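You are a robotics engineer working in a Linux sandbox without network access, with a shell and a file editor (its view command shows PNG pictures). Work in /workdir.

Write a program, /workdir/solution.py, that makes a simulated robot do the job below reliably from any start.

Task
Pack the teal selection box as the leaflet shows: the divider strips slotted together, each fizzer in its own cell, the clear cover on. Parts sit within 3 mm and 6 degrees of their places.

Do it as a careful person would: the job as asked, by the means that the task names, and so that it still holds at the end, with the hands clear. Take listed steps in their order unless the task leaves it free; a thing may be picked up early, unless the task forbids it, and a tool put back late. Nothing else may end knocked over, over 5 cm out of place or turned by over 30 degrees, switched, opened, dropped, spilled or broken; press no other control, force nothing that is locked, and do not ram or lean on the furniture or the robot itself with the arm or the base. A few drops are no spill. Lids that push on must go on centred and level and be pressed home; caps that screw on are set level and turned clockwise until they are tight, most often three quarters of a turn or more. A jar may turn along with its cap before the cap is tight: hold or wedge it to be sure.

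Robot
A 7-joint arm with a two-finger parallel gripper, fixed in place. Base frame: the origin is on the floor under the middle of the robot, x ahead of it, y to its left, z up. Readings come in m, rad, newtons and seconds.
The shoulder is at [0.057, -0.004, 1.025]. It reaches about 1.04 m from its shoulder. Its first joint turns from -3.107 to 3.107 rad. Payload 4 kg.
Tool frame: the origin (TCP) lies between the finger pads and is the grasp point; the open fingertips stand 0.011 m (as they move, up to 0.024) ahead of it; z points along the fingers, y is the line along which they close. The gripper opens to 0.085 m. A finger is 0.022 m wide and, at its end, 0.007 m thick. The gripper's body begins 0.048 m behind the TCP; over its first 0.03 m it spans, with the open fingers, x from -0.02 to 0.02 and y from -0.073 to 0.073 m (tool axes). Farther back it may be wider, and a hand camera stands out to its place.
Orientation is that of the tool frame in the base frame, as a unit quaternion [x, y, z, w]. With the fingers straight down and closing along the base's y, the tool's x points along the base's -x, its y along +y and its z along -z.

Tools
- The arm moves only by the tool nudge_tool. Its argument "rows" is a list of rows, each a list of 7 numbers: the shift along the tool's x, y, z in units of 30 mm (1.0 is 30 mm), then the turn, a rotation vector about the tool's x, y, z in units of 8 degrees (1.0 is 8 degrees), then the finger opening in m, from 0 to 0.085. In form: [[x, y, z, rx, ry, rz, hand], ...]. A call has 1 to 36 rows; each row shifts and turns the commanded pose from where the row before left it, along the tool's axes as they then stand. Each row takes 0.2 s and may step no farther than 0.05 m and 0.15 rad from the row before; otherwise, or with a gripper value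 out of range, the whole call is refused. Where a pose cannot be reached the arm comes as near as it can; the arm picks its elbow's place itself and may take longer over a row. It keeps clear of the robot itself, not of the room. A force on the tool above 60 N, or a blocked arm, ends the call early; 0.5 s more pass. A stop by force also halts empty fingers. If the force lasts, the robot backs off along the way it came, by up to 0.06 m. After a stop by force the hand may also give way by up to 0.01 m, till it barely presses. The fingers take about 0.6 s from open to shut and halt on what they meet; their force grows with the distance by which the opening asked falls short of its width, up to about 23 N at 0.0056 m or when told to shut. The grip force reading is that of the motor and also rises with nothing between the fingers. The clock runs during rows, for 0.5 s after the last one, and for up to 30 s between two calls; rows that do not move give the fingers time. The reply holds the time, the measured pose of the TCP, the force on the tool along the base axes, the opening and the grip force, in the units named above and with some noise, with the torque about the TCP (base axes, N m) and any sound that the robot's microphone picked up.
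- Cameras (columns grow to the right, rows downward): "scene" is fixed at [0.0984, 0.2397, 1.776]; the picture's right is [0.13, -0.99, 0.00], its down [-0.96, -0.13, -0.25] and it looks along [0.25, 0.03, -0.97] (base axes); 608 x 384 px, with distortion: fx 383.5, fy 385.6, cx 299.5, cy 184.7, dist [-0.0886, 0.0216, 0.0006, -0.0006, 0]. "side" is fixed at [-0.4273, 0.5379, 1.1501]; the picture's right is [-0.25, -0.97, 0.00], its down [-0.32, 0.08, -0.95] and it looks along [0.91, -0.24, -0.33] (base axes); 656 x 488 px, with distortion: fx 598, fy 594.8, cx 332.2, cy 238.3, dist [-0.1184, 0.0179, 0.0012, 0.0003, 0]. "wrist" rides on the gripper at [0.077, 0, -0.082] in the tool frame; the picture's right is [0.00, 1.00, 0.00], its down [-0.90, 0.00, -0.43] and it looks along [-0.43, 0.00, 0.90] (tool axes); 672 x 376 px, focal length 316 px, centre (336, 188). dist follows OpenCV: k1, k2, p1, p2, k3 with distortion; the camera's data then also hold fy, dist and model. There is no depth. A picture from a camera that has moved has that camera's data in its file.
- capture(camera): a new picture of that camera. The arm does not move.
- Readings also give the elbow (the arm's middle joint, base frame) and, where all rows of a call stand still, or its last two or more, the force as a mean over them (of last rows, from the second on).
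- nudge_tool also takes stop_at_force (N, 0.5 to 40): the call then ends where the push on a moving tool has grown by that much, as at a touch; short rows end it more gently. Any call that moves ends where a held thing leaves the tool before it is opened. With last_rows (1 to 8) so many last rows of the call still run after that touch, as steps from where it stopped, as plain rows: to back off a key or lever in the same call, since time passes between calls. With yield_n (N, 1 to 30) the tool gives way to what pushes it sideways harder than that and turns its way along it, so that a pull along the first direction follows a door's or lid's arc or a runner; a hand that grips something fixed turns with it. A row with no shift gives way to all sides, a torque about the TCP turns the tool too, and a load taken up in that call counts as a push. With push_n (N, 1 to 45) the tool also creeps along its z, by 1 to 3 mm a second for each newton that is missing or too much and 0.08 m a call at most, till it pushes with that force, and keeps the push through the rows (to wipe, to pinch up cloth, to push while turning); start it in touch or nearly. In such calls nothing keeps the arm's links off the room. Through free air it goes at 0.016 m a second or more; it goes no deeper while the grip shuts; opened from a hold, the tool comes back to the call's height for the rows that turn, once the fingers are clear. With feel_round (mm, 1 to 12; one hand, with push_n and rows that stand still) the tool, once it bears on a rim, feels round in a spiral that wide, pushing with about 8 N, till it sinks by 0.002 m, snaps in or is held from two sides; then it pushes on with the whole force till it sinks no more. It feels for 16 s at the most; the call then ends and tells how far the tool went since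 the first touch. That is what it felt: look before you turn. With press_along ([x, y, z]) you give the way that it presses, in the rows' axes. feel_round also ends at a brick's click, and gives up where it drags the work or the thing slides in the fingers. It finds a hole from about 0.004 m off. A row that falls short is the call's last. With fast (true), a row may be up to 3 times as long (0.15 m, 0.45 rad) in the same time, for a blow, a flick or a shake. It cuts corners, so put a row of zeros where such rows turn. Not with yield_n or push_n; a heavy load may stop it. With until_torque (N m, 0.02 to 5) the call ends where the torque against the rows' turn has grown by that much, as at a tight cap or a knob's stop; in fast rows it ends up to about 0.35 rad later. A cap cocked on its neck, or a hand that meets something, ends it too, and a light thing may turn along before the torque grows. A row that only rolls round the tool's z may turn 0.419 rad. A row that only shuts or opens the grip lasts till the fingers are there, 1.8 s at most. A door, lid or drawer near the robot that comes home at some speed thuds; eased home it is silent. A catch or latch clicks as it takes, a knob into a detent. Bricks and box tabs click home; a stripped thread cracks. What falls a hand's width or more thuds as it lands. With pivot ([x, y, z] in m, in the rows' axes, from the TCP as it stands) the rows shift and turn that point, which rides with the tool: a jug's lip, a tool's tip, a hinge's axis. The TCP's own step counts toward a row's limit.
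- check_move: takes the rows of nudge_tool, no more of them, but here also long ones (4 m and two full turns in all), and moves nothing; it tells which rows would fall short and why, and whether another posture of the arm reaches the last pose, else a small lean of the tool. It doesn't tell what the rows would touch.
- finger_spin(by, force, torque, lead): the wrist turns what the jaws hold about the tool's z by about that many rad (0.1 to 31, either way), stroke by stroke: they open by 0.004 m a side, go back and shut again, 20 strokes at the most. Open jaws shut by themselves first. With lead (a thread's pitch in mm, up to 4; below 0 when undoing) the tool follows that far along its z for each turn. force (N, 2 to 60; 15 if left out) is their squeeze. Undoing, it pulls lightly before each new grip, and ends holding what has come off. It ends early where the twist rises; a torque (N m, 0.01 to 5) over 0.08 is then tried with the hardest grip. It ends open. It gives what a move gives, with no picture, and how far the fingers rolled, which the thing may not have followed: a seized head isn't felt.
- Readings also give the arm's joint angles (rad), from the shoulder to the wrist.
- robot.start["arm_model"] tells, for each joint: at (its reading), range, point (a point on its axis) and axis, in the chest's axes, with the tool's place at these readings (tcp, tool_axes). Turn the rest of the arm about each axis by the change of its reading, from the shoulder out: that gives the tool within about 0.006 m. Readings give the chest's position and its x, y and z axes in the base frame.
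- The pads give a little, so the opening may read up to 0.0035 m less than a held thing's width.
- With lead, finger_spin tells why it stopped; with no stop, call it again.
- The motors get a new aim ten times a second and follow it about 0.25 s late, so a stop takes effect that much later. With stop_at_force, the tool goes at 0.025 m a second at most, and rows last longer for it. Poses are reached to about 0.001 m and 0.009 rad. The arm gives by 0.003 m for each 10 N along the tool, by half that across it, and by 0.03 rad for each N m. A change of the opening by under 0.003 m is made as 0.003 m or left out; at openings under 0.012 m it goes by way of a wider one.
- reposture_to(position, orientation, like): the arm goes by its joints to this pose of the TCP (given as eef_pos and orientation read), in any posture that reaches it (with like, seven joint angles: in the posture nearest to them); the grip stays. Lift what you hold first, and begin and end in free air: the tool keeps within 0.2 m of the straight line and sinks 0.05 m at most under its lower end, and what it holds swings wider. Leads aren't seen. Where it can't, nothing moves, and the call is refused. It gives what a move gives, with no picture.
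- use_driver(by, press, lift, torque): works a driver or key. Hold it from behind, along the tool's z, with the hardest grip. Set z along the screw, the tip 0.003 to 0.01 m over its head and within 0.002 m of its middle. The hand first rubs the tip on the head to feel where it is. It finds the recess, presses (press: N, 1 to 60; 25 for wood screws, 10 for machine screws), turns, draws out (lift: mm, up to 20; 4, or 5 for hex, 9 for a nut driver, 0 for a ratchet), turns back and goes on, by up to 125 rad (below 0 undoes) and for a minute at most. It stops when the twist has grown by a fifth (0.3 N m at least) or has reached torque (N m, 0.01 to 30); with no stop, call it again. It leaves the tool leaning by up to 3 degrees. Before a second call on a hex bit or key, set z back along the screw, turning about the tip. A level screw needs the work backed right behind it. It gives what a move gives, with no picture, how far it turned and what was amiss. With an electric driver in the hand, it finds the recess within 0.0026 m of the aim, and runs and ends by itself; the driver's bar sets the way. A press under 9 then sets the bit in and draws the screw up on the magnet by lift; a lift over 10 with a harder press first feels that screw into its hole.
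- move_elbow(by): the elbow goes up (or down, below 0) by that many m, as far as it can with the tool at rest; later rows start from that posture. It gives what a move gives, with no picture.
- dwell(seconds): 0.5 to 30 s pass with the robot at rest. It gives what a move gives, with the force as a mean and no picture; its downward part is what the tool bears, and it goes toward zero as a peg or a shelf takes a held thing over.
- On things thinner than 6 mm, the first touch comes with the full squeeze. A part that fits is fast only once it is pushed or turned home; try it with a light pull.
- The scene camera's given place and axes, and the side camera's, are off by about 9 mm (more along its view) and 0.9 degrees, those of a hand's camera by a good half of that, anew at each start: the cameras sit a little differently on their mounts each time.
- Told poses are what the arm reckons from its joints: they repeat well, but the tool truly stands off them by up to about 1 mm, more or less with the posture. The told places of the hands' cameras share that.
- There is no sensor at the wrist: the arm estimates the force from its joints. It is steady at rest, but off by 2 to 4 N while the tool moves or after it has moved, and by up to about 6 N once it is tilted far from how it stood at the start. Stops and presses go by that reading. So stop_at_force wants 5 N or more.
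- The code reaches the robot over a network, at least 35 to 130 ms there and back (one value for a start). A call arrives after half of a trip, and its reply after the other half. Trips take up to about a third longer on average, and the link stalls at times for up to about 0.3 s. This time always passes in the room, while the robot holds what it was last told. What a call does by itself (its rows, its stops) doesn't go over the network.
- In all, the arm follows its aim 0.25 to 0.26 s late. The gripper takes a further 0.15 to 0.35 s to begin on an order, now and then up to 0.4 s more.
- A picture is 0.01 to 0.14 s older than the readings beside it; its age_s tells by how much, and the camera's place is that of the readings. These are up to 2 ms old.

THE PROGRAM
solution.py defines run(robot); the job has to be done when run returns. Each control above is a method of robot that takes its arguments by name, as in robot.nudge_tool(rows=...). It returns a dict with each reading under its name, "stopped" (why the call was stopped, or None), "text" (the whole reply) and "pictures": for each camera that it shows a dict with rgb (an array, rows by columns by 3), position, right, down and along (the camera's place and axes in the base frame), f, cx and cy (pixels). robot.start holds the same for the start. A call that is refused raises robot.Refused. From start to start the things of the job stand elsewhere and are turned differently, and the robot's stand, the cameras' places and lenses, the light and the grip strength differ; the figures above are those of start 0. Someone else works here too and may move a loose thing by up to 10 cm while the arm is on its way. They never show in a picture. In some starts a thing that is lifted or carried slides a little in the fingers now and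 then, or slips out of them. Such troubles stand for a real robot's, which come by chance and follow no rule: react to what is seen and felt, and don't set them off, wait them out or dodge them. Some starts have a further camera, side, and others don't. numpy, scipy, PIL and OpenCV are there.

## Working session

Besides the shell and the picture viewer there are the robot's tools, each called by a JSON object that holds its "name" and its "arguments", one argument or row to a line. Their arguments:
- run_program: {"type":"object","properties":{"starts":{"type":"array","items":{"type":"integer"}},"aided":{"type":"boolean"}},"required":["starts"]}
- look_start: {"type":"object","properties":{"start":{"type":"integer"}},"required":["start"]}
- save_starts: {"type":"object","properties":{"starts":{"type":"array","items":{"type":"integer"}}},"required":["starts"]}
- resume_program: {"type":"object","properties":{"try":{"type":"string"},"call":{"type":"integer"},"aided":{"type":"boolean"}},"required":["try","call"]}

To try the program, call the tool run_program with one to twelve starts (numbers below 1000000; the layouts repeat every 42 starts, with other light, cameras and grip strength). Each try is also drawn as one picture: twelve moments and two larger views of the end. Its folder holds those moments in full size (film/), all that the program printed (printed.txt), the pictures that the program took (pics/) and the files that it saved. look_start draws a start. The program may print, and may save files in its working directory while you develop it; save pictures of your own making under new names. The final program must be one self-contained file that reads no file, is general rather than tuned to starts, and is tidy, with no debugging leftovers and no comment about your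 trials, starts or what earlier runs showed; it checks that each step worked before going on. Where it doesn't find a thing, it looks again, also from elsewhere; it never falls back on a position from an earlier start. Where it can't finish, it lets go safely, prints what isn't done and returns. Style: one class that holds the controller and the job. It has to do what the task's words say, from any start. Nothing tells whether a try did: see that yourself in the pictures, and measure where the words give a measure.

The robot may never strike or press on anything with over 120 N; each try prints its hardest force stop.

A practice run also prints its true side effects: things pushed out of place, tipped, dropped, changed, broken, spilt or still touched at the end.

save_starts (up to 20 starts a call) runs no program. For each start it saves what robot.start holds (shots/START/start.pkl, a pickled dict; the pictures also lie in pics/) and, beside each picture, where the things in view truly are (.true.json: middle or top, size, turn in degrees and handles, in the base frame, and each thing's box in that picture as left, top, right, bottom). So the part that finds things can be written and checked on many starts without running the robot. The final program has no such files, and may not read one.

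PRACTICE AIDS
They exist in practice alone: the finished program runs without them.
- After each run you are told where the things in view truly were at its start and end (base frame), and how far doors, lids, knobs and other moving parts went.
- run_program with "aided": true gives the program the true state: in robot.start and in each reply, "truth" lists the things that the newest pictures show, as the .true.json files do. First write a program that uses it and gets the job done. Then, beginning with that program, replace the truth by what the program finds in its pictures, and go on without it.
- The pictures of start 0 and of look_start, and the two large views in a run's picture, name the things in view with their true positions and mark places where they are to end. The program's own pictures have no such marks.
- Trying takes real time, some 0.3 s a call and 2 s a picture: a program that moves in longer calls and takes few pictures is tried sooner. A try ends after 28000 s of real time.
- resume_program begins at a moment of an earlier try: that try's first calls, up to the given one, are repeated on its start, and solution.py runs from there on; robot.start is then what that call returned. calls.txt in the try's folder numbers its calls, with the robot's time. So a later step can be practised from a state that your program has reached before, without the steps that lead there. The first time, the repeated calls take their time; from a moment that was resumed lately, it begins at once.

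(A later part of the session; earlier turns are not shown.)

```bash
cd /workdir; cat src/f_strip.py src/g_fizz.py
```

```text
    # ------------------------------------------------------------------ the dividers

    def seek_strip(self, strip, view, frame, reach):
        """Seeks the whole outline of a held strip, and the top edge of one that stands."""
        half, side = strip.length / 2, STRIP_THICK / 2
        if strip is self.part:
            outline = box_sides((half, side), -STRIP_HEIGHT, 0, apply(inverse(frame), self.eye(view)[:3, 3]))
            balance = np.exp(-np.insert(self.white, 1, 0))
            return self.edges(view, frame, outline, lambda rgb: (contrast(rgb * balance), white_cue(rgb)[1]), reach)
        stops = [-half, half]
        if strip.length == LONG:
            stops = np.sort(np.r_[stops, grid(PITCH[0] * np.arange(-1, 2), [-0.0026, 0.0026]).sum(1)])
        lines = []
        for a, b in np.reshape(stops, (-1, 2)):
            lines += [((a + 0.003, s * side, 0), (b - 0.003, s * side, 0), (0, s, 0), int((b - a) / 0.004)) for s in (1, -1)]
            lines += [((x, -side / 3, 0), (x, side / 3, 0), (s, 0, 0), 4) for x, s in ((a, -1), (b, 1))]
        return self.edges(view, frame, segments(lines), white_cue, reach)

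    def find_rack(self):
        """Finds the strips that are still on their board, by the pattern of their top edges."""
        waiting = [strip for strip in self.strips if not strip.packed]
        patches = [(strip.rack[0], strip.rack[1] + aside, strip.length / 2, 0.0015, weight / len(waiting))
                   for strip in waiting for aside, weight in ((0, 1), (0.008, -0.24), (-0.008, -0.24))]
        for across in (0.3, 0.2, 0.4, -0.3):
            point = self.box[:3, 3] + across * self.leaflet[:3, 0] - 0.04 * self.leaflet[:3, 1]
            view, = self.view_round(point, 0.36, [(0, 0.3)])
            rgb, free, places = self.plan_view(view, point, 0.25, BOARD + STRIP_HEIGHT, 0.0012)
            low = np.log(rgb.min(-1) + 20)
            ridge = ramp(low - cv2.morphologyEx(low, cv2.MORPH_OPEN, np.ones((6, 6))), 0.05, 0.35) * free
            score, frame = self.match(ridge, places, patches, yaw_of(self.leaflet) + np.arange(-24, 25, 1.5) * DEG)
            self.note("rack", score, frame)
            if score > 0.4:
                for strip in waiting:
                    strip.frame = frame @ pose(*strip.rack)
                return
        raise RuntimeError("the divider strips were not found")

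    def pick_strip(self, strip):
        """Takes a standing strip so that its near end is right under the camera."""
        grasps = [spin @ hand_pose((0.07 - strip.length / 2, 0, 0.011 * np.sin(lean) - 0.0125), 0, lean) @ pose(z=-finger_reach(0))
                  for spin in strip.turns for lean in np.arange(0, 31, 5) * DEG]
        grasp = min(grasps, key=lambda grasp: self.strain(strip.frame @ grasp) + self.best_place(strip, inverse(grasp))[0]
                    + 2 * np.arccos(-grasp[2, 2]))
        self.opening = 0.014
        for move, back, up, doubt in ((self.travel, 0.02, 0.07, 0.006), (self.move, 0, 0.026, 0.002)):
            move(strip.frame @ grasp @ pose(x=back, z=-up))
            frame, share = self.refit(strip, [self.look()], strip.frame, (doubt, doubt, 0, 0, 0, 6 * doubt), (8, 5, 3, 3))
            self.note("T:strip", strip, frame, share, inverse(strip.frame) @ frame)
            if share < 0.5:
                return False
            strip.frame = frame
        return self.take(strip, strip.frame @ grasp, STRIP_THICK)

    def insert_strip(self):
        for swing in (0.0008, 0.0014, 0.002):
            seat = self.bring((0.07, 0.03))
            if seat is None:
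                return
            self.move(shifted(seat, UP * 0.026))
            if self.ease_in(seat, swing, 10) < 0.0025 or not self.holding():
                break
        self.release(0.014)

    def check_strip(self, strip):
        """Measures a strip in the box from both sides; true if it is seated."""
        seat = self.box @ strip.place
        heading = min((yaw_of(seat), yaw_of(seat) + np.pi), key=lambda a: abs(wrap(a - heading_of(self.tool))))
        views = []
        for aside in (-0.06, 0.06):
            self.travel(self.aim(seat[:3, 3], 0.1 + strip.length / 2, heading, 0.25, aside))
            views.append(self.look())
            if not self.watch_box(views[-1]):
                self.find_box()
        frame, share = self.refit(strip, views, self.box @ strip.place, (0.002, 0.002, 0.003, 0, 0.03, 0.02), (6, 4, 3, 3))
        self.note("check", share)
        if share < 0.5:
            return False
        strip.frame = frame
        length, angle = self.misplacement(strip)
        return length < 0.0025 and angle * strip.length < 0.003

    def fit_dividers(self):
        self.find_rack()
        for strip in self.strips:
            for _ in range(4):
                if not self.pick_strip(strip):
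                    self.find_rack()
                    continue
                self.insert_strip()
                strip.packed = self.check_strip(strip)
                if strip.packed:
                    break
            else:
                raise RuntimeError("the " + strip.name + " could not be seated")

    # ------------------------------------------------------------------ seeing the fizzers

    def tint(self, fizzer, rgb):
        """How far colours are from a fizzer's, which may be paler or deeper by the light."""
        seen = chroma(rgb) - self.white
        depth = np.clip(seen @ fizzer.colour / (fizzer.colour @ fizzer.colour), 0.78, 1.6)
        off = np.linalg.norm(seen - depth[..., None] * fizzer.colour, axis=-1) / (0.6 + 0.4 * depth)
        return off + 0.2 * ramp(rgb.max(-1), 55, 25)

    def seek_fizzer(self, fizzer, view, frame, reach):
        """Seeks the outline where rays from the middle last cross the edges of the fizzer's hull."""
        rings = fizzer.points.reshape(4, -1, 3)
        starts, ends = np.vstack([*rings, *rings[:-1]]), np.vstack([*np.roll(rings, 1, 1), *rings[1:]])
        angles = np.arange(72) * 5 * DEG + 0.01
        rays = np.c_[np.cos(angles), np.sin(angles)].astype(np.float32)
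        across = rays[:, ::-1] * np.float32([1, -1])
        centre = self.project(view, frame[:3, 3])
        a, b = ((self.project(view, apply(frame, p)) - centre).T.astype(np.float32) for p in (starts, ends))
        share = across @ a / (across @ (a - b) + 1e-9)
        outermost = np.where((share >= 0) & (share <= 1), rays @ a + share * (rays @ (b - a)), -1).argmax(1)
        tangents = (ends - starts)[outermost]
        points = starts[outermost] + share[np.arange(len(rays)), outermost, None] * tangents
        *found, visible = self.edges(view, frame, (points, tangents, points),
                                     lambda rgb: (contrast(rgb), 0.5 + 0.5 * ramp(self.tint(fizzer, rgb), 0.35, 0.1)), reach)
        if self.over_box(frame[:3, 3]):
            inside = inverse(self.box) @ frame
            points, eye = apply(inside, points), apply(inverse(self.box), self.eye(view)[:3, 3])
            at_rim = points + (eye - points) * (RIM - MM - points[:, 2:]) / (eye[2] - points[:, 2:])
            cell = (np.floor(inside[:2, 3] / PITCH) + 0.5) * PITCH
            visible &= (points[:, 2] > RIM) | np.all(np.abs(at_rim[:, :2] - cell) < PITCH / 2 - 0.002, axis=1)
        return *found, visible

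    def spot_fizzer(self, fizzer, view, middle, half):
        """Places where a patch of a fizzer's colour and size stands out, best first, after their scores.

        The sheen of the table has the square's colour, so the square also has to show an edge all round."""
        rgb, free, places = self.plan_view(view, middle, half, 0.024, 0.002)
        rgb = cv2.GaussianBlur(rgb, (0, 0), 0.8)
        like = ramp(self.tint(fizzer, rgb), 0.13, 0.05) * free
        radius = np.hypot(*np.mgrid[-17:18, -17:18]) * 0.002
        disc, ring = (part / part.sum() for part in (radius < 0.016, (radius > 0.026) & (radius < 0.034)))
        if fizzer.shape == "square":
            score = cv2.filter2D(like, -1, disc - 0.3 * ring) * enclosure(rgb) ** 3
        else:
            score = cv2.filter2D(like, -1, disc - 1.5 * ring)
        peaks = (score == cv2.dilate(score, np.ones((17, 17)))) & (score > 0.25)
        spots = sorted(zip(score[peaks], places[peaks]), key=lambda spot: -spot[0])
        return [(value, place) for value, place in spots if self.back_gap(place[None] - UP * 0.02) > 0.004]

    def fizzer_guesses(self, fizzer, point):
        """Poses in which a fizzer may rest at a point: upright, on its head, tilted, or on a side."""
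        period = 2 * np.pi / len(fizzer.turns)
        yaws = np.arange(0, period - 1e-6, period / np.ceil(period / (30.1 * DEG)))
        tilts = [(0, 0, 0), (np.pi, 0, 0), (0.35, 0, 0), (-0.35, 0, 0), (0, 0.35, 0), (0, -0.35, 0)]
        rolls = {"heart": (0, 125, -125), "egg": (90, -90)}.get(fizzer.shape, (fizzer.closing / DEG + 90,))
        return ([pose(*point) @ turn(tilt) @ pose(yaw=yaw) for yaw in yaws for tilt in tilts]
                + [pose(*point, yaw) @ turn([-np.pi / 2, 0, 0]) @ pose(yaw=roll * DEG)
                   for yaw in np.arange(12) * 30 * DEG for roll in rolls])

    def measure_fizzer(self, fizzer, views, point):
        """The best of all resting poses near a point, and the share of its outline that is seen."""
        matrix = np.diag([0.01, 0.01, 0.1])
        vector = matrix @ point
        for view in views:
            eye = self.eye(view)[:3, 3]
            for _, spot in [spot for spot in self.spot_fizzer(fizzer, view, point, 0.06) if np.linalg.norm(spot[1] - point) < 0.03][:1]:
                off_ray = np.eye(3) - np.outer(spot - eye, spot - eye) / np.sum((spot - eye) ** 2)
                matrix, vector = matrix + off_ray, vector + off_ray @ eye
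        freedom = (0.004, 0.004, 0.004, 0.1, 0.1, 0.2)
        fits = [self.refit(fizzer, views, guess, freedom, (11, 7, 5))
                for guess in self.fizzer_guesses(fizzer, np.linalg.solve(matrix, vector))]
        fits.sort(key=lambda fit: -fit[1])
        fits = [self.refit(fizzer, views, frame, freedom, (7, 5, 4, 4)) for frame, _ in fits[:10]]
        fits += [self.refit(fizzer, views, frame @ turn([0, np.pi, 0]), freedom, (7, 5, 4, 4)) for frame, _ in fits[:3]]

        def merit(fit):
            foot = apply(fit[0], fizzer.points)[:, 2].min() - TABLE
            rests = (FLOOR,) if self.over_box(fit[0][:3, 3]) else (0, BOARD)
            return fit[1] + 0.03 * fit[0][2, 2] - 0.06 * ramp(np.abs(foot - np.array(rests)).min(), 0.001, 0.003)

        self.note("fits", [(round(tilt_of(f[0]) / DEG), f[1], merit(f)) for f in sorted(fits, key=merit)[::-1][:7]])
        frame, share = max(fits, key=merit)
        if tilt_of(frame) < 6 * DEG:
            return self.refit(fizzer, views, pose(*frame[:3, 3], yaw_of(frame)), (0.002, 0.002, 0.001, 0, 0, 0.05), (4, 3))
        return frame, share

    def over_box(self, point):
        return np.all(np.abs(apply(inverse(self.box), point)[:2]) < TRAY)

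    def survey_fizzers(self, point, distance=0.34):
        """Notes where the loose fizzers show in a picture over a point."""
        view, = self.view_round(point, distance, [(0, 0.3)])
        self.note_fizzers(view, point, distance)
        return view

    def note_fizzers(self, view, point, half):
        for fizzer in self.fizzers:
            if not fizzer.packed:
                spots = [spot for score, spot in self.spot_fizzer(fizzer, view, point, half) if score > 0.5]
                if spots and (fizzer.spot is None or min(np.linalg.norm(np.array(spots) - fizzer.spot, axis=1)) > 0.02):
                    fizzer.spot = spots[0]

    def fizzer_leads(self, fizzer):
        """Places to look for a fizzer: where it was last, then what shows in pictures along the table."""
        if fizzer.spot is not None:
            yield np.r_[fizzer.spot[:2], TABLE + 0.024]
        for across, back in ((-0.27, -0.02), (-0.08, -0.06), (-0.4, -0.06), (-0.2, 0.04), (0.2, -0.04)):
            point = self.box[:3, 3] + across * self.leaflet[:3, 0] + back * self.leaflet[:3, 1]
            spots = self.spot_fizzer(fizzer, self.survey_fizzers(point), point, 0.34)
            self.note("leads", spots[:3])
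            yield from (spot for _, spot in spots[:2])

    def find_fizzer(self, fizzer):
        self.opening = WIDE
        for point in self.fizzer_leads(fizzer):
            top, = self.view_round(point, 0.19, [(0, 0.35)])
            spots = self.spot_fizzer(fizzer, top, point, 0.13)
            if not spots:
                continue
            point = max(spots, key=lambda spot: spot[0] - 5 * np.linalg.norm(spot[1] - point))[1]
            self.note_fizzers(top, point, 0.13)
            views = [top] + self.view_round(point, 0.17, [(-70, -0.15), (70, -0.15)])
            frame, share = self.measure_fizzer(fizzer, views, point)
            self.note("T:fizzer", fizzer, frame, share)
            if share > 0.62:
                fizzer.frame, fizzer.spot = frame, frame[:3, 3]
                return
        raise RuntimeError("the " + fizzer.name + " was not found")

    # ------------------------------------------------------------------ packing the fizzers

    def fizzer_grasps(self, fizzer):
        """Ways to take a fizzer where it rests: cost, tool pose, width, and whether it keeps its turn in the grip."""
        frame, rings = fizzer.frame, fizzer.points.reshape(4, -1, 3)
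        surface = np.vstack([*np.linspace(rings[0], rings[1], 12), *rings[2:], rings[0] * (0.4, 0.4, 1), rings[3] * (0.4, 0.4, 1)])
        if abs(frame[2, 2]) > 0.65:
            base = frame if frame[2, 2] > 0 else frame @ turn([0, np.pi, 0])
            headings = {round(fizzer.closing / DEG + 360 / len(fizzer.turns) * k + flip) % 360
                        for k in range(len(fizzer.turns)) for flip in (90, 270)}
            stands = [(base, heading, True) for heading in headings]
            stands += [(pose(*frame[:3, 3]), heading, False) for heading in range(0, 360, 30)]
            depths = ((-0.0045, 0), (-0.007, 1.5), (-0.009, 3))
        else:
            stands = [(pose(*frame[:3, 3], np.arctan2(frame[1, 2], frame[0, 2])), heading, False) for heading in (0, 90, 180, 270)]
            depths = ((0.004, 0), (0.001, 0.5), (-0.004, 2), (-0.008, 3), (-0.01, 4))
        for base, heading, snug in stands:
            for lean in np.arange(-20, 56, 5) * DEG:
                tool = base @ hand_pose((0, 0, 0), heading * DEG, lean)
                x, y, z = apply(inverse(tool) @ frame, surface).T
                for depth, cost in depths:
                    grasp = tool @ pose(y=(y.max() + y.min()) / 2, z=depth - finger_reach(np.ptp(y)))
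                    on_pads = np.r_[0, y[(np.abs(x) < 0.011) & (z < depth - MM)]]
                    yield (cost + abs(lean) + self.strain(grasp) + 12 * ramp(np.ptp(y) - np.ptp(on_pads), MM, 0.004),
                           grasp, np.ptp(y), snug and frame[2, 2] > 0)

    def tilt_left(self, held, lean):
        """A cost for how a held fizzer would stand when let go at this lean of the hand."""
        tilt = tilt_of(hand_pose((0, 0, 0), 0, lean) @ held)
        return 2 * tilt + 6 * ramp(tilt, 25 * DEG, 45 * DEG) + 6 * ramp(tilt, 115 * DEG, 135 * DEG)

    def plan_grasp(self, fizzer):
        """The best grasp, for the pick as for what has to follow: pose, width, opening, and whether it suits the cell."""
        best = (np.inf,)
        for cost, grasp, width, snug in sorted(self.fizzer_grasps(fizzer), key=lambda option: option[0]):
            if cost > best[0]:
                break
            held = inverse(grasp) @ fizzer.frame
            direct = snug and held[2, 2] < -np.cos(32 * DEG)
            if direct:
                cost += self.best_place(fizzer, held)[0] + 4 * np.arccos(min(-held[2, 2], 1))
            else:
                cost += 8 + min(self.tilt_left(held, lean) for lean in SET_DOWN_LEANS)
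            for room, tight in ((0.013, 0), (0.007, 0.7)):
                if cost + tight < best[0]:
                    total = cost + tight + self.crowding(grasp, width + room, fizzer)
                    best = min(best, (total, grasp, width, width + room, direct), key=lambda option: option[0])
        self.note("grasp", best[0], best[1], inverse(best[1]) @ fizzer.frame, best[2:])
        if best[0] > HOPELESS / 2:
            raise RuntimeError("the " + fizzer.name + " is out of the fingers' reach")
        return best[1:]

    def bare_spots(self):
        """Places near the box where the red table top is bare, after the room around them."""
        point = self.box[:3, 3] - 0.08 * self.leaflet[:3, 0] - 0.07 * self.leaflet[:3, 1]
        rgb, free, places = self.plan_view(self.survey_fizzers(point), point, 0.2, 0, 0.003)
        bare = (chroma(cv2.GaussianBlur(rgb, (0, 0), 1))[..., 0] - self.white[0] > 0.5) & (free > 0.5)
        for fizzer in self.fizzers:
            if fizzer.spot is not None:
                bare &= np.linalg.norm(places[..., :2] - fizzer.spot[:2], axis=2) > 0.025
        room = cv2.distanceTransform(np.pad(bare, 1).astype(np.uint8), cv2.DIST_L2, 5)[1:-1:4, 1:-1:4] * 0.003
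        roomy = np.argsort(-room, axis=None)[:30]
        return list(zip(room.ravel()[roomy], places[::4, ::4].reshape(-1, 3)[roomy]))

    def set_down(self, spots):
        """Puts the held fizzer on the table, turned as nearly upright as the hand can."""
        fizzer, options = self.part, []
        opening = self.reading["grip_width"] + 0.016
        for heading, lean in grid(np.arange(12) * 30 * DEG, SET_DOWN_LEANS):
            tool = hand_pose((0, 0, 0), heading, lean)
            low = min(apply(tool @ self.held, fizzer.points)[:, 2].min(),
                      apply(tool, corners(hand_blocks(opening)))[:, 2].min() - BOARD - MM)
            for room, spot in spots:
                goal = shifted(tool, spot - (tool @ self.held)[:3, 3] * (1, 1, 0) - UP * low)
                options.append((self.tilt_left(self.held, lean) + self.strain(goal) + 6 * ramp(room, 0.05, 0.02)
                                + self.crowding(goal, opening, fizzer), goal))
        cost, goal = min(options, key=lambda option: option[0])
        self.note("set down", cost, goal, goal @ self.held, tilt_of(goal @ self.held) / DEG)
        if self.carry(shifted(goal, UP * 0.015), self.travel):
            self.move(goal, step=0.003, stop_at_force=7)
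            self.release(opening)

    def move_fizzer(self, fizzer):
        """Takes a measured fizzer to its place, or a step nearer to standing free."""
        grasp, width, opening, direct = self.plan_grasp(fizzer)
        held = inverse(grasp) @ fizzer.frame
        sliding = direct and self.in_cell(fizzer)
        spots = None if direct else self.bare_spots()
        self.opening = opening
        self.travel(grasp @ pose(z=-0.05))
        frame, share = self.refit(fizzer, [self.look()], fizzer.frame, (0.001, 0.001, 0, 0, 0, 0.02), (5, 4, 3), pose())
        self.note("T:before grasp", fizzer, frame, share, inverse(fizzer.frame) @ frame)
        if share < 0.5:
            return
        fizzer.frame = frame
        if not self.take(fizzer, frame @ inverse(held), width, MM if sliding else 0.015):
            return
        if not direct:
            return self.set_down(spots)
        seat = self.box @ self.best_place(fizzer, self.held)[1] @ inverse(self.held) if sliding else self.bring([0.047])
        if seat is None:
            return
        tips = apply(seat, corners(hand_blocks(width)))[:, 2].min()
        goal = shifted(seat, UP * max(TABLE + RIM + 0.0007 - tips, 0))
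        self.move(shifted(goal, UP * (MM if sliding else 0.03)), shifted(goal, UP * (MM if sliding else 0.028)), step=0.008)
        self.move(goal, goal, step=0.004, stop_at_force=7)
        self.note("placed", inverse(seat) @ self.tool, inverse(goal) @ self.tool)
        if self.holding():
            self.release(width + 0.002, width + 0.007)

    def in_cell(self, fizzer):
        """Whether a fizzer is taken to stand in its own cell."""
        return (fizzer.frame is not None and tilt_of(fizzer.frame) < 6 * DEG
                and np.all(np.abs(apply(inverse(self.box @ fizzer.place), fizzer.frame[:3, 3])) < (0.012, 0.012, 0.008)))

    def check_fizzer(self, fizzer):
        """Measures a fizzer in its cell from above; false if it doesn't stand there."""
        self.opening = WIDE
        for _ in range(2):
            self.travel(self.aim((self.box @ fizzer.place)[:3, 3], 0.165, heading_of(self.tool), 0.35))
            view = self.look()
            if self.watch_box(view):
                frame, share = self.refit(fizzer, [view], self.box @ fizzer.place, (0.003, 0.003, 0, 0, 0, 0.1), (8, 5, 4, 3))
                self.note("check", share)
                fizzer.frame, fizzer.spot = frame, frame[:3, 3]
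                return share > 0.75
            self.find_box()
        return False

    def fill_cells(self):
        for fizzer in self.fizzers:
            for _ in range(9):
                if not (self.in_cell(fizzer) and self.check_fizzer(fizzer)):
                    self.find_fizzer(fizzer)
                length, angle = self.misplacement(fizzer)
                fizzer.packed = length < 0.0021 and angle < 4.3 * DEG
                if fizzer.packed:
                    break
                self.move_fizzer(fizzer)
                fizzer.spot = fizzer.frame[:3, 3]
            else:
                raise RuntimeError("the " + fizzer.name + " could not be put in its place")
```

```bash
cd /workdir; cat src/h_cover.py src/z_run.py dev/hooks.py dev/ed.py dev/rp.py dev/v.py dev/slides.py dev/places.py
```

```text
    # ------------------------------------------------------------------ the cover

    def ribbon_cue(self, rgb):
        tint = chroma(rgb) - self.white
        return rgb @ (0.3, -1.3, 1), ramp(tint[..., 0], 0.25, 0.45) * ramp(tint[..., 1], 0.06, 0.16)

    def seek_cover(self, cover, view, frame, reach):
        """Seeks the ribbon, and the faint haze that the clear walls lay over what is behind them."""
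        eye = apply(inverse(frame), self.eye(view)[:3, 3])
        lines = [((x * RIBBON, y * 0.016, COVER_HEIGHT), (x * RIBBON, y * (COVER[1] - 0.003), COVER_HEIGHT), (x, 0, 0), 14)
                 for x, y in grid((1, -1), (1, -1))]
        ends = box_sides((RIBBON + 0.002, COVER[1] + 0.0008), 0, COVER_HEIGHT, eye, (1,))
        found = [self.edges(view, frame, outline, cue, reach) for outline, cue in
                 ((segments(lines), self.ribbon_cue), (ends, self.ribbon_cue), (box_sides(COVER, 0, COVER_HEIGHT, eye), haze_cue))]
        return [np.concatenate(column) for column in zip(*found)]

    def spot_cover(self, view, middle, half, height):
        rgb, free, places = self.plan_view(view, middle, half, height + COVER_HEIGHT + 0.004, 0.002)
        patches = [(0, 0, RIBBON, 0.055, 0.6), (0, 0, 0.02, 0.008, 0.4)]
        patches += [(x, y, 0.006, 0.016, -0.25) for x, y in grid((0.017, -0.017), (0.04, -0.04))]
        score, frame = self.match(self.ribbon_cue(rgb)[1] * free, places, patches, np.arange(0, 180, 3) * DEG)
        return score, shifted(frame, -UP * (COVER_HEIGHT + 0.004))

    def find_cover(self):
        self.opening = WIDE
        points = [self.box[:3, 3] + across * self.leaflet[:3, 0] for across in (0.3, 0.15, 0.42, 0, -0.25)]
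        for point in points if self.cover.frame is None else [self.cover.frame[:3, 3]] + points:
            view, = self.view_round(point, 0.36, [(0, 0.3)])
            score, frame = self.spot_cover(view, point, 0.3, BOARD)
            self.note("cover spot", score, frame)
            if score < 0.45:
                continue
            point = frame[:3, 3] + UP * COVER_HEIGHT
            views = self.view_round(point, 0.22, [(0, 0.35), (-80, 0.1), (80, 0.1)])
            fits = [self.refit(self.cover, views, self.spot_cover(views[0], point, 0.1, height)[1],
                               (0.005, 0.005, 0.005, 0.05, 0.05, 0.05), (16, 10, 6, 4, 3)) for height in (BOARD, 0.02, 0.036)]
            frame, share = max(fits, key=lambda fit: fit[1])
            self.note("T:cover", self.cover, frame, share)
            if share > 0.5:
                self.cover.frame = frame
                return
        raise RuntimeError("the cover was not found")

    def pick_cover(self):
        """Takes the cover by its bow, leaning enough for the camera to see its near end."""
        cover = self.cover
        grasps = [spin @ hand_pose((0, 0, COVER_HEIGHT + 0.003 + 0.011 * np.sin(lean)), 0, lean) @ pose(z=-finger_reach(BOW))
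                  for spin in cover.turns for lean in np.arange(15, 46, 5) * DEG]
        grasp = min(grasps, key=lambda grasp: self.strain(cover.frame @ grasp) + self.best_place(cover, inverse(grasp))[0]
                    + 2 * np.arccos(-grasp[2, 2]))
        self.opening = BOW + 0.016
        self.travel(cover.frame @ grasp @ pose(z=-0.05))
        frame, share = self.refit(cover, [self.look()], cover.frame, (0.002, 0.002, 0, 0, 0, 0.02), (6, 4, 3))
        self.note("T:before grasp", cover, frame, share, inverse(cover.frame) @ frame)
        if share < 0.45:
            return False
        cover.frame = frame
        return self.take(cover, frame @ grasp, BOW)

    def seat_cover(self):
        for swing in (0.0008, 0.0016, 0.0025):
            seat = self.bring((0.065, 0.032))
            if seat is None:
                return
            self.move(shifted(seat, UP * 0.024))
            if self.ease_in(seat, swing, 12) < 0.003 or not self.holding():
                break
        self.release(BOW + 0.016)

    def check_cover(self):
        seat = self.box @ self.cover.place
        views = self.view_round(seat[:3, 3] + UP * COVER_HEIGHT, 0.22, [(-60, 0), (60, 0)])
        self.watch_box(views[-1])
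        frame, share = self.refit(self.cover, views, self.box @ self.cover.place,
                                  (0.003, 0.003, 0.003, 0.03, 0.03, 0.02), (8, 5, 4, 3))
        self.note("check", share)
        if share < 0.5:
            return False
        self.cover.frame = frame
        length, angle = self.misplacement(self.cover)
        return length < 0.0028 and angle < 1.5 * DEG

    def put_cover_on(self):
        for _ in range(5):
            self.find_cover()
            if self.pick_cover():
                self.seat_cover()
                self.cover.packed = self.check_cover()
                if self.cover.packed:
                    return
        raise RuntimeError("the cover could not be seated")

    # ------------------------------------------------------------------ the job

    def let_go(self):
        """Lowers whatever is still held until it touches, and takes the hand away."""
        if self.holding():
            self.move(shifted(self.tool, UP * (TABLE - self.tool[2, 3])), step=0.005, stop_at_force=6)
            self.release(self.reading["grip_width"] + 0.014)
        self.move(shifted(self.tool, UP * max(TABLE + 0.22 - self.tool[2, 3], 0)))

    def run(self):
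        try:
            self.take_stock()
            self.fit_dividers()
            self.fill_cells()
            self.put_cover_on()
            print("The box is packed.")
        except (RuntimeError, self.robot.Refused) as trouble:
            left = [part.name for part in (*self.strips, *self.fizzers, self.cover) if not part.packed]
            print(f"Stopped because {trouble}. Not in place: {', '.join(left)}.")
        self.let_go()


def run(robot):
    Packer(robot).run()


# ---- development hooks
import pickle as _pk, time as _tm
def _fmt(a):
    if isinstance(a, np.ndarray) and a.shape == (4, 4):
        return "<%.1f %.1f %.1f | %.2f %.2f %.2f>" % (*(a[:3, 3] * 1e3), *(rotvec(a) / DEG))
    if isinstance(a, (np.ndarray, list, tuple)):
        return "[" + " ".join(_fmt(x) for x in a) + "]"
    if isinstance(a, (float, np.floating)):
        return "%.4f" % a if 0 < abs(a) < 0.1 else "%.2f" % a
    return str(a)
class _Rec:
    def __init__(s, robot):
        s._r = robot; s.start = robot.start; s.Refused = robot.Refused; s.log = []; s.n = 0; s.pics = 0
    def __getattr__(s, name):
        def call(**kw):
            out = getattr(s._r, name)(**kw); s.n += 1
            keep = dict(out); keep["pictures"] = {c: {k: v for k, v in p.items() if k != "rgb"} for c, p in out["pictures"].items()}
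            s.pics += bool(keep["pictures"])
            s.log.append((name, kw, keep))
            if out.get("stopped"): _note(None, "STOP", out["stopped"])
            if "sound" in out["text"] or "hear" in out["text"]: _note(None, "SOUND", [l for l in out["text"].split("\n") if "sound" in l or "hear" in l])
            return out
        return call
_LOG = []; _REC = [None]
def _note(self, *a):
    r = _REC[0]
    if isinstance(a[0], str) and a[0].startswith("T:"):
        part, frame = a[1], a[2]; a = (a[0][2:], part.name) + a[2:]
        key = {"middle": "short", "left": "short", "right": "short"}.get(part.name.split()[0], part.name.split()[0])
        tr = next((o["truth"] for n, k, o in r.log[::-1] if n == "capture" and o.get("truth")), None) if r else None
        tr = [t for t in (tr["things"] if isinstance(tr, dict) else tr or []) if key in t["name"] and "board" not in t["name"]]
        if tr:
            lo, hi = part.points.min(0), part.points.max(0) + (UP * 0.0178 if key == "cover" else 0)
            c = apply(frame, (lo + hi) / 2); t = min(tr, key=lambda t: np.linalg.norm(t["centre"] - c))
            a += ("| true-est", np.round((t["centre"] - c) * 1e3, 1), "yaw %.1f" % (wrap(t["yaw"] * DEG - yaw_of(frame), 2 * np.pi / len(part.turns)) / DEG), "tilt %s/%.1f" % (t["tilt"], tilt_of(frame) / DEG))
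    _LOG.append("%d/%d " % (r.n, r.pics) + " ".join(_fmt(x) for x in a) if r else " ".join(_fmt(x) for x in a))
    if not r: print(_LOG[-1])
Packer.note = _note
def run(robot):
    rec = _REC[0] = _Rec(robot); t0 = _tm.time(); p = Packer(rec)
    try:
        _main(p)
    finally:
        open("notes.txt", "w").write("\n".join(_LOG) + "\n")
        _pk.dump(dict(log=rec.log, mount=p.mount, start={k: v for k, v in robot.start.items() if k != "pictures"}), open("log.pkl", "wb"))
        print("real %.0f s, cpu %.0f s, %d pictures" % (_tm.time() - t0, _tm.process_time(), rec.pics))
def _main(p):
    p.run()
def sub(fn,pairs):
    fn='/workdir/src/'+fn; s=open(fn).read()
    for p in pairs:
        if len(p)==2:
            assert s.count(p[0])==1,(fn,p[0],s.count(p[0])); s=s.replace(*p)
        else:
            a=s.index(p[0]); b=len(s) if p[1] is None else s.index(p[1],a); s=s[:a]+p[2]+s[b:]
    open(fn,'w').write(s)
import sys,pickle,glob,json,time; sys.path.insert(0,'/workdir/dev')
import sol
from sol import *
from mont import mont
from types import SimpleNamespace as NS
np.set_printoptions(precision=3,suppress=True,linewidth=200)
F=sol._fmt
def load(run):
    """a Packer with the run's mount, and the run's views (index = picture count in the notes)"""
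    d=glob.glob('/workdir/runs/%s_*'%run if '_' not in run else '/workdir/runs/'+run.replace('_','_start'))[0]; L=pickle.load(open(d+'/log.pkl','rb'))
    fs=[f for f in sorted(glob.glob(d+'/pics/*.png')) if '/000_' not in f]
    p=Packer(NS(start=L['start'])); p.mount=L['mount']; V=[None]; rd=L['start']
    for name,kw,out in L['log']:
        if 'eef_pos' in out: rd=out
        for c,pic in out['pictures'].items():
            pic=dict(pic); pic['rgb']=cv2.imread(fs[len(V)-1])[:,:,::-1]
            v=p.view_of(pic); v.truth=out.get('truth'); v.reading=rd; v.file=fs[len(V)-1]
            if c=='wrist':
                v.tool=v.told@inverse(CAMERA); v.opening=rd['grip_width']; p.mask_fingers(v)
            V.append(v)
    p.L=L
    return p,V
def show(v,crop=None,sc=1,pts=(),gain=1):
    im=cv2.resize((v.rgb[:,:,::-1]*gain).clip(0,255).astype(np.uint8),None,fx=sc,fy=sc,interpolation=cv2.INTER_CUBIC)
    for P,col in pts:
        for x in np.reshape(P,(-1,2)):
            if np.all(np.abs(x)<5000): cv2.circle(im,tuple(int(k) for k in np.round(((x+.5)*sc-.5)*8)),8,col,-1,cv2.LINE_AA,3)
    if crop is not None:
        c=[int(k*sc) for k in crop]; im=np.pad(im,((400,400),(400,400),(0,0)))[c[1]+400:c[3]+400,c[0]+400:c[2]+400]
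    return np.ascontiguousarray(im)
def save(ims,cols): cv2.imwrite('/workdir/dev/m.png',mont(ims,cols))
def load7():
    L=pickle.load(open('/workdir/runs/007_start0/log.pkl','rb'))
    p=Packer(NS(start=pickle.load(open('/workdir/shots/0/start.pkl','rb')))); p.mount=np.load('/workdir/dev/q0.npy')[:6]; V=[]
    for e in L:
        v=p.view_of(e['pic']); v.tool=v.told@inverse(CAMERA); v.opening=e['read']['grip_width']; v.truth=e['truth']; v.tag=e['tag']; p.mask_fingers(v); V.append(v)
    return p,V
def tags(run):
    d='/workdir/runs/'+run.replace('_','_start'); out={}
    for l in open(d+'/notes.txt'):
        w=l.split()
        if len(w)>2 and w[1]=='TAG': out.setdefault(w[2],[]).append(int(w[0].split('/')[1]))
    return out
def recal(p,views,box):
    p.mount=np.zeros(6)
    frames=[p.fit([v],box,p.seek_box,(0.01,0.01,0.005,0,0,0.05),(20,10,5))[0] for v in views]
    for reach in (5,4,3,3):
        found=[p.seek_box(v,f,reach) for v,f in zip(views,frames)]
        def errors(q):
            frame=pose(q[6],q[7],TABLE,q[8])
            return np.concatenate([((p.project(v,apply(frame,pt),q[:6])-px)*n).sum(1)[ok&seen] for v,(pt,px,n,ok,seen) in zip(views,found)])
        q=least_squares(errors,np.r_[p.mount,box[:2,3],yaw_of(box)],x_scale=0.01,loss="soft_l1",f_scale=0.5).x
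        p.mount,box=q[:6],pose(q[6],q[7],TABLE,q[8]); frames=[box]*len(views)
    p.box=box
def things(v):
    t=v.truth or []
    return {x['name'].replace(' fizzer',''):x for x in (t['things'] if isinstance(t,dict) else t)}
def data(run):
    import os
    p,V=load(run); G=tags(run); d='/workdir/runs/'+run.replace('_','_start')
    l=[l for l in open(d+'/notes.txt') if ' stock ' in l][0].replace('<',' ').replace('>',' ').replace('|',' ').split()
    x=[float(k) for k in l[2:]]; p.leaflet=pose(x[6]*MM,x[7]*MM,TABLE,x[11]*DEG); p.box=pose(x[0]*MM,x[1]*MM,TABLE,x[5]*DEG)
    if run.startswith('011'):
        if os.path.exists(d+'/cal.pkl'): p.mount,p.box=pickle.load(open(d+'/cal.pkl','rb'))
        else: recal(p,V[3:G['survey'][0]],p.box); pickle.dump((p.mount,p.box),open(d+'/cal.pkl','wb'))
    return p,V,G
RUNS=['011_%d'%s for s in (8,9,22,25,10,4)]
"""v.py run i j k... : show the run's pictures by their count in the notes"""
from rp import *
p,V=load(sys.argv[1]); ims=[]
for i in sys.argv[2:]:
    im=show(V[int(i)]); cv2.putText(im,i,(5,20),0,.7,(0,255,255),2); ims.append(im[:376,:672] if im.shape[0]>=376 and im.shape[1]>=672 else cv2.resize(im,(672,376)))
save(ims,2)
import sys,glob,re,numpy as np
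for d in sorted(glob.glob('/workdir/runs/%s_*'%sys.argv[1])):
    first=False
    for l in open(d+'/notes.txt'):
        if ' gripped ' in l: first=True
        if 'LOST' in l or 'left the tool' in l or 'missed' in l or 'SOUND' in l: print(d[-4:],l[:130].strip())
        if ' held ' in l and '<' in l and 'STOP' not in l:
            m=re.findall(r'<([^>]*)>',l); s=[float(x) for x in m[1].replace('|','').split()]
            t=re.search(r'true-est \[([^\]]*)\].*tilt (\S+)',l)
            if t:
                e=[float(x) for x in t.group(1).split()]
                if abs(s[2]+e[2])>1.8 or np.linalg.norm(s[:3])>2.3 or int(t.group(2).split('/')[0])>2: print(d[-4:],'first' if first else 'later',l.split('<')[0],'slide',s,'true-est',e,t.group(2))
            elif np.linalg.norm(s[:3])>2.3: print(d[-4:],l[:170].strip())
            first=False
import sys,glob,re,numpy as np
rows={}
for d in sorted(sum([glob.glob('/workdir/runs/%s_*'%a) for a in sys.argv[1:]],[])):
    held=None; g=None
    for l in open(d+'/notes.txt'):
        m=[[float(x) for x in k.replace('|','').split()] for k in re.findall(r'<([^>]*)>',l)]
        t=re.search(r'true-est \[([^\]]*)\] yaw (\S+) tilt (\S+)',l)
        w=l.split()
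        if w[1]=='gripped': g=(w[2],w[w.index('|')+4:][:3],float(t.group(2)) if t else np.nan,m[0][3:5]); held=None; placed=False
        if w[1]=='held' and 'fizzer' in l and held is None: held=(m[1],float(t.group(2)) if t else np.nan,t.group(3) if t else '')
        if w[1]=='placed': placed=m[0]
        if w[1]=='misplacement' and 'fizzer' in l and g and placed:
            e=m[1]; rows.setdefault(g[0],[]).append('%s w%s pickyaw %.1f | inhand yaw %s | drop %.1f | off %5.1f %5.1f yaw %5.1f'%(d.split('start')[1],g[1][0][2:],g[2],'%4.1f tilt %s'%(held[0][5]+held[1],held[2].split('/')[0]) if held else ' slide',-placed[2],e[0],e[1],e[5])); g=None
for k,v in rows.items():
    print(k); print('\n'.join('   '+x for x in v))
```

```bash
cd /workdir; python3 dev/places.py 014 013 012; cat dev/x_rel.py
```

```text
heart
   0 w0336 pickyaw 0.6 | inhand yaw  0.2 tilt 0 | drop 2.9 | off   6.5  -0.4 yaw  -0.8
   25 w0331 pickyaw -0.9 | inhand yaw -0.7 tilt 2 | drop 1.7 | off   2.2  -0.4 yaw  -4.8
   25 w0334 pickyaw 0.5 | inhand yaw -0.3 tilt 1 | drop 0.2 | off   0.1  -1.4 yaw  -1.2
   3 w0333 pickyaw -0.2 | inhand yaw -0.4 tilt 1 | drop 2.2 | off  -0.9  -0.6 yaw  -3.9
   42 w0332 pickyaw 0.1 | inhand yaw -0.6 tilt 0 | drop 3.8 | off   0.7  -0.2 yaw  -3.6
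   43 w0333 pickyaw -0.2 | inhand yaw -0.8 tilt 0 | drop 3.2 | off   0.8  -0.7 yaw  -4.0
   45 w0337 pickyaw 0.4 | inhand yaw  0.0 tilt 0 | drop 4.0 | off   5.6   0.1 yaw  -2.8
   45 w0332 pickyaw -0.3 | inhand yaw  slide | drop 1.0 | off   0.0   0.5 yaw  -1.1
   46 w0336 pickyaw -0.0 | inhand yaw -0.3 tilt 0 | drop 4.1 | off   1.3   0.3 yaw  -3.4
   52 w0331 pickyaw -0.2 | inhand yaw -0.3 tilt 0 | drop 5.7 | off   4.8  -1.2 yaw  -4.1
   52 w0331 pickyaw -0.0 | inhand yaw  slide | drop 2.1 | off   0.6  -0.7 yaw  -2.8
   66 w0332 pickyaw 0.1 | inhand yaw -0.5 tilt 0 | drop 3.6 | off   1.6  -0.1 yaw  -4.5
   66 w0332 pickyaw -0.0 | inhand yaw  slide | drop 0.8 | off   0.2   0.2 yaw  -1.1
   67 w0333 pickyaw -0.6 | inhand yaw -0.9 tilt 2 | drop 4.0 | off   2.8   0.3 yaw  -5.5
   67 w0287 pickyaw -0.3 | inhand yaw  slide | drop 4.1 | off   0.3   4.6 yaw  -5.5
   67 w0333 pickyaw -0.3 | inhand yaw  slide | drop 0.5 | off   0.3  -0.2 yaw  -0.6
star
   25 w0369 pickyaw 0.2 | inhand yaw  0.5 tilt 1 | drop 3.2 | off   0.4  -0.1 yaw   2.3
   42 w0364 pickyaw 0.0 | inhand yaw -1.4 tilt 0 | drop 4.4 | off  -0.5   0.7 yaw  -2.6
   43 w0370 pickyaw -0.2 | inhand yaw -0.3 tilt 0 | drop 4.8 | off  -0.2  -1.7 yaw  -6.3
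   43 w0370 pickyaw 0.4 | inhand yaw  slide | drop 1.4 | off   0.2  -0.4 yaw   2.0
   45 w0367 pickyaw 0.9 | inhand yaw -0.4 tilt 0 | drop 4.1 | off   0.3   0.7 yaw  -2.1
   46 w0368 pickyaw 0.1 | inhand yaw -0.4 tilt 0 | drop 4.8 | off  -0.0  -1.3 yaw   3.9
   52 w0367 pickyaw -1.8 | inhand yaw -0.3 tilt 2 | drop 7.8 | off  -0.9   0.2 yaw   3.2
   66 w0368 pickyaw 0.2 | inhand yaw  0.4 tilt 0 | drop 3.8 | off   0.1  -0.2 yaw   3.0
   67 w0367 pickyaw 0.2 | inhand yaw  0.3 tilt 0 | drop 4.1 | off  -0.2   0.2 yaw   2.7
egg
   25 w0308 pickyaw 0.2 | inhand yaw  0.4 tilt 2 | drop 6.2 | off   1.4  -0.1 yaw  -1.8
   42 w0308 pickyaw 0.7 | inhand yaw  0.6 tilt 0 | drop 4.6 | off   0.2  -1.5 yaw   0.1
   45 w0308 pickyaw 1.3 | inhand yaw  1.6 tilt 0 | drop 3.0 | off  -0.2   0.4 yaw   0.5
   46 w0308 pickyaw -0.2 | inhand yaw -0.4 tilt 0 | drop 3.7 | off   0.0  -0.2 yaw  -0.5
   52 w0307 pickyaw -1.1 | inhand yaw -1.6 tilt 0 | drop 2.9 | off  -0.6  -1.0 yaw  -1.7
   66 w0308 pickyaw -1.1 | inhand yaw -1.4 tilt 1 | drop 6.2 | off  -0.8  -3.6 yaw  -1.2
   66 w0308 pickyaw -0.3 | inhand yaw  slide | drop 1.5 | off  -0.4   0.2 yaw   0.3
   67 w0308 pickyaw 0.2 | inhand yaw  0.3 tilt 0 | drop 4.5 | off  -0.1  -0.4 yaw   0.1
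round
   25 w0346 pickyaw -11.0 | inhand yaw -11.8 tilt 1 | drop 7.2 | off   0.4  -0.1 yaw   7.4
   42 w0348 pickyaw 4.2 | inhand yaw 11.3 tilt 0 | drop 3.2 | off   0.6  -0.1 yaw   3.1
   45 w0341 pickyaw 11.9 | inhand yaw 11.7 tilt 0 | drop 4.5 | off   0.3  -0.5 yaw   5.4
   45 w0341 pickyaw -13.1 | inhand yaw  slide | drop 2.2 | off   0.6   0.9 yaw   1.2
   46 w0344 pickyaw 10.9 | inhand yaw 11.4 tilt 0 | drop 3.9 | off   0.3   1.2 yaw  -0.9
   52 w0348 pickyaw -3.2 | inhand yaw -3.4 tilt 0 | drop 4.2 | off   1.2  -0.8 yaw  -0.5
   66 w0344 pickyaw 8.9 | inhand yaw  9.5 tilt 0 | drop 4.0 | off  -0.1  -0.1 yaw  -1.6
   67 w0347 pickyaw -0.1 | inhand yaw -0.5 tilt 0 | drop 4.7 | off  -0.4   0.9 yaw  -0.4
clover
   25 w0289 pickyaw -0.3 | inhand yaw  0.1 tilt 3 | drop 5.5 | off  -2.2   1.2 yaw  -2.3
   25 w0274 pickyaw 0.1 | inhand yaw -0.3 tilt 6 | drop 2.6 | off  -1.1   0.6 yaw  -4.2
   25 w0277 pickyaw 0.0 | inhand yaw -0.1 tilt 6 | drop 2.2 | off  -1.6   1.1 yaw  -2.3
   42 w0288 pickyaw 0.0 | inhand yaw  0.4 tilt 0 | drop 4.6 | off   0.1   0.3 yaw   0.1
   45 w0288 pickyaw 2.5 | inhand yaw  0.2 tilt 1 | drop 2.9 | off  -0.9   1.8 yaw   0.3
   46 w0288 pickyaw -0.1 | inhand yaw -0.6 tilt 1 | drop 4.1 | off   0.9  -0.5 yaw  -0.5
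   66 w0288 pickyaw -0.0 | inhand yaw  0.2 tilt 0 | drop 5.9 | off   0.3   0.0 yaw   1.0
   67 w0287 pickyaw -0.4 | inhand yaw  0.6 tilt 0 | drop 4.2 | off   1.0   0.3 yaw   1.2
flower
   25 w0327 pickyaw -0.6 | inhand yaw -0.8 tilt 2 | drop 4.2 | off  -0.3   0.9 yaw  -3.2
   42 w0328 pickyaw 0.5 | inhand yaw -0.1 tilt 0 | drop 3.5 | off  -0.2  -0.1 yaw  -3.3
   45 w0328 pickyaw 0.4 | inhand yaw -0.4 tilt 0 | drop 4.5 | off  -0.1   0.1 yaw  -3.9
   46 w0328 pickyaw -2.5 | inhand yaw -0.2 tilt 2 | drop 4.2 | off   0.7   0.3 yaw  -3.2
   66 w0328 pickyaw 2.0 | inhand yaw -0.5 tilt 1 | drop 4.4 | off  -3.2  -2.1 yaw  -2.5
   66 w0300 pickyaw -0.1 | inhand yaw  slide | drop 2.0 | off  -0.7   0.3 yaw  -0.7
   67 w0325 pickyaw -0.4 | inhand yaw -1.4 tilt 0 | drop 3.8 | off  -0.1  -0.1 yaw  -1.4
square
   25 w0308 pickyaw 0.6 | inhand yaw -0.2 tilt 1 | drop 5.2 | off   0.4   0.7 yaw  -1.5
   42 w0308 pickyaw -0.1 | inhand yaw  0.2 tilt 1 | drop 7.4 | off  -1.6   0.5 yaw  -4.1
   45 w0312 pickyaw 0.7 | inhand yaw -0.0 tilt 3 | drop 7.5 | off  -1.3   0.3 yaw   1.6
   46 w0308 pickyaw 0.1 | inhand yaw  0.4 tilt 1 | drop 3.3 | off   0.4   0.1 yaw   1.5
   66 w0308 pickyaw -0.3 | inhand yaw -0.5 tilt 0 | drop 4.3 | off  -0.4  -0.5 yaw  -0.6
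   67 w0318 pickyaw -0.2 | inhand yaw  0.2 tilt 90 | drop 7.3 | off   0.4   1.0 yaw -64.4
   67 w0308 pickyaw -0.1 | inhand yaw -0.5 tilt 0 | drop 4.3 | off  -0.6  -0.3 yaw  -1.9
hexagon
   25 w0338 pickyaw 0.8 | inhand yaw  0.6 tilt 3 | drop 4.6 | off  -0.4   0.4 yaw  -0.8
   42 w0336 pickyaw 0.7 | inhand yaw -0.4 tilt 0 | drop 1.7 | off  -0.2   2.2 yaw  -0.4
   42 w0320 pickyaw -0.3 | inhand yaw  slide | drop 1.0 | off  -1.2   0.2 yaw  -0.3
   45 w0337 pickyaw 0.1 | inhand yaw -0.0 tilt 1 | drop 5.6 | off   0.7   0.5 yaw  -0.3
   46 w0336 pickyaw -0.6 | inhand yaw -0.5 tilt 1 | drop 4.1 | off  -0.9   0.8 yaw  -1.1
   66 w0336 pickyaw -0.4 | inhand yaw -0.4 tilt 0 | drop 3.1 | off   0.3  -0.4 yaw   0.0
   67 w0339 pickyaw 0.6 | inhand yaw  0.1 tilt 0 | drop 4.2 | off   0.1   1.5 yaw  -1.5

def _main(p):
    p.take_stock()
    for idx,cell in ((0,(-1.5,.5)),(1,(-.5,-.5)),(5,(.5,.5)),(6,(1.5,-.5))):
        z=p.fizzers[idx]; z.place=pose(cell[0]*.048,cell[1]*.02,FLOOR+TALL/2)
        p.find_fizzer(z)
        grasp,w,opening,direct=p.plan_grasp(z)
        if not direct: continue
        p.move_fizzer(z)
        def see():
            p.travel(p.aim(z.frame[:3,3],0.15,heading_of(p.tool),0.35))
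            f,s=p.refit(z,[p.look()],pose(*z.frame[:2,3],TABLE+FLOOR+TALL/2,yaw_of(z.frame)),(.003,.003,0,0,0,.1),(10,6,4,3)); z.frame=f; return f,s
        def stand(target,depth,flip=0):
            hs=[(z.closing+np.pi/2+flip+k*np.pi+j*2*np.pi/len(z.turns)) for k in (0,1) for j in range(len(z.turns))]
            tool=min((target@hand_pose((0,0,0),h) for h in hs),key=lambda t:abs(wrap(heading_of(t)-yaw_of(p.box)-flip+np.pi/2,np.pi))+.1*p.strain(t))
            y=apply(inverse(tool)@target,z.points)[:,1]
            return tool@pose(y=(y.max()+y.min())/2,z=depth-finger_reach(np.ptp(y))),np.ptp(y)
        p.fizzers=[f for f in p.fizzers]
        for rep in range(2):
          for v in range(5):
            f,s=see(); g,w=stand(f,-.0045); p.opening=w+.012; p.travel(g@pose(z=-.03))
            if not p.take(z,g,w,.0042): p.note("fail"); continue
            r=p.reading["grip_width"]; home=p.box@z.place; 
            goal=shifted(p.aimed,(home[:3,3]-f[:3,3])*(1,1,0)); p.move(goal,goal)
            exp=p.tool@p.held; ws=[]
            z.frame,p.part=exp,None
            for o in [(w+.002,),(r+.001,),(r-.002,r+.001),(r-.0027,r+.0004),(w+.004,r+.0004)][v]+(w+.007,): ws.append(round((p.grip(o)-o)*1e3,1))
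            p.move(p.aimed@pose(z=-.035)); f,s=see(); e=inverse(exp)@f
            p.note("REL",z.shape,v,"r %.1f"%(r*1e3),ws,"off %.1f %.1f yaw %.1f"%(e[0,3]*1e3,e[1,3]*1e3,yaw_of(e)/DEG),s)
        for flip in (0,np.pi/2):
          for dx,dy,dyaw,gapw in ((0,4,0,.6),(0,-4,5,.6),(1,3,-7,.2),(0,-3,0,-.4)):
            f,s=see(); a=pose(yaw=flip)[:3,:3]@(dx*MM,dy*MM,0); target=shifted(f@pose(yaw=dyaw*DEG),p.box[:3,:3]@a)
            g,w=stand(target,-.0087,flip); p.opening=w+.014; p.travel(g@pose(z=-.02)); p.move(g,g,step=.005)
            got=p.grip(w+gapw*MM); fz=p.reading["finger_force"]; p.grip(w+.007); p.move(p.aimed@pose(z=-.03))
            f2,s=see(); e=inverse(g)@shifted(g,f2[:3,3]-target[:3,3]); e0=inverse(g)@shifted(g,f[:3,3]-target[:3,3])
            p.note("CAGE",z.shape,round(flip/DEG),"from %.1f %.1f %d gap %.1f"%(e0[0,3]*1e3,e0[1,3]*1e3,-dyaw,gapw),"got %.1f F %.1f"%((got-w)*1e3,fz),"off %.1f %.1f yaw %.1f"%(e[0,3]*1e3,e[1,3]*1e3,yaw_of(inverse(target)@f2)/DEG),s)
        z.packed=True; z.spot=z.frame[:3,3]
```

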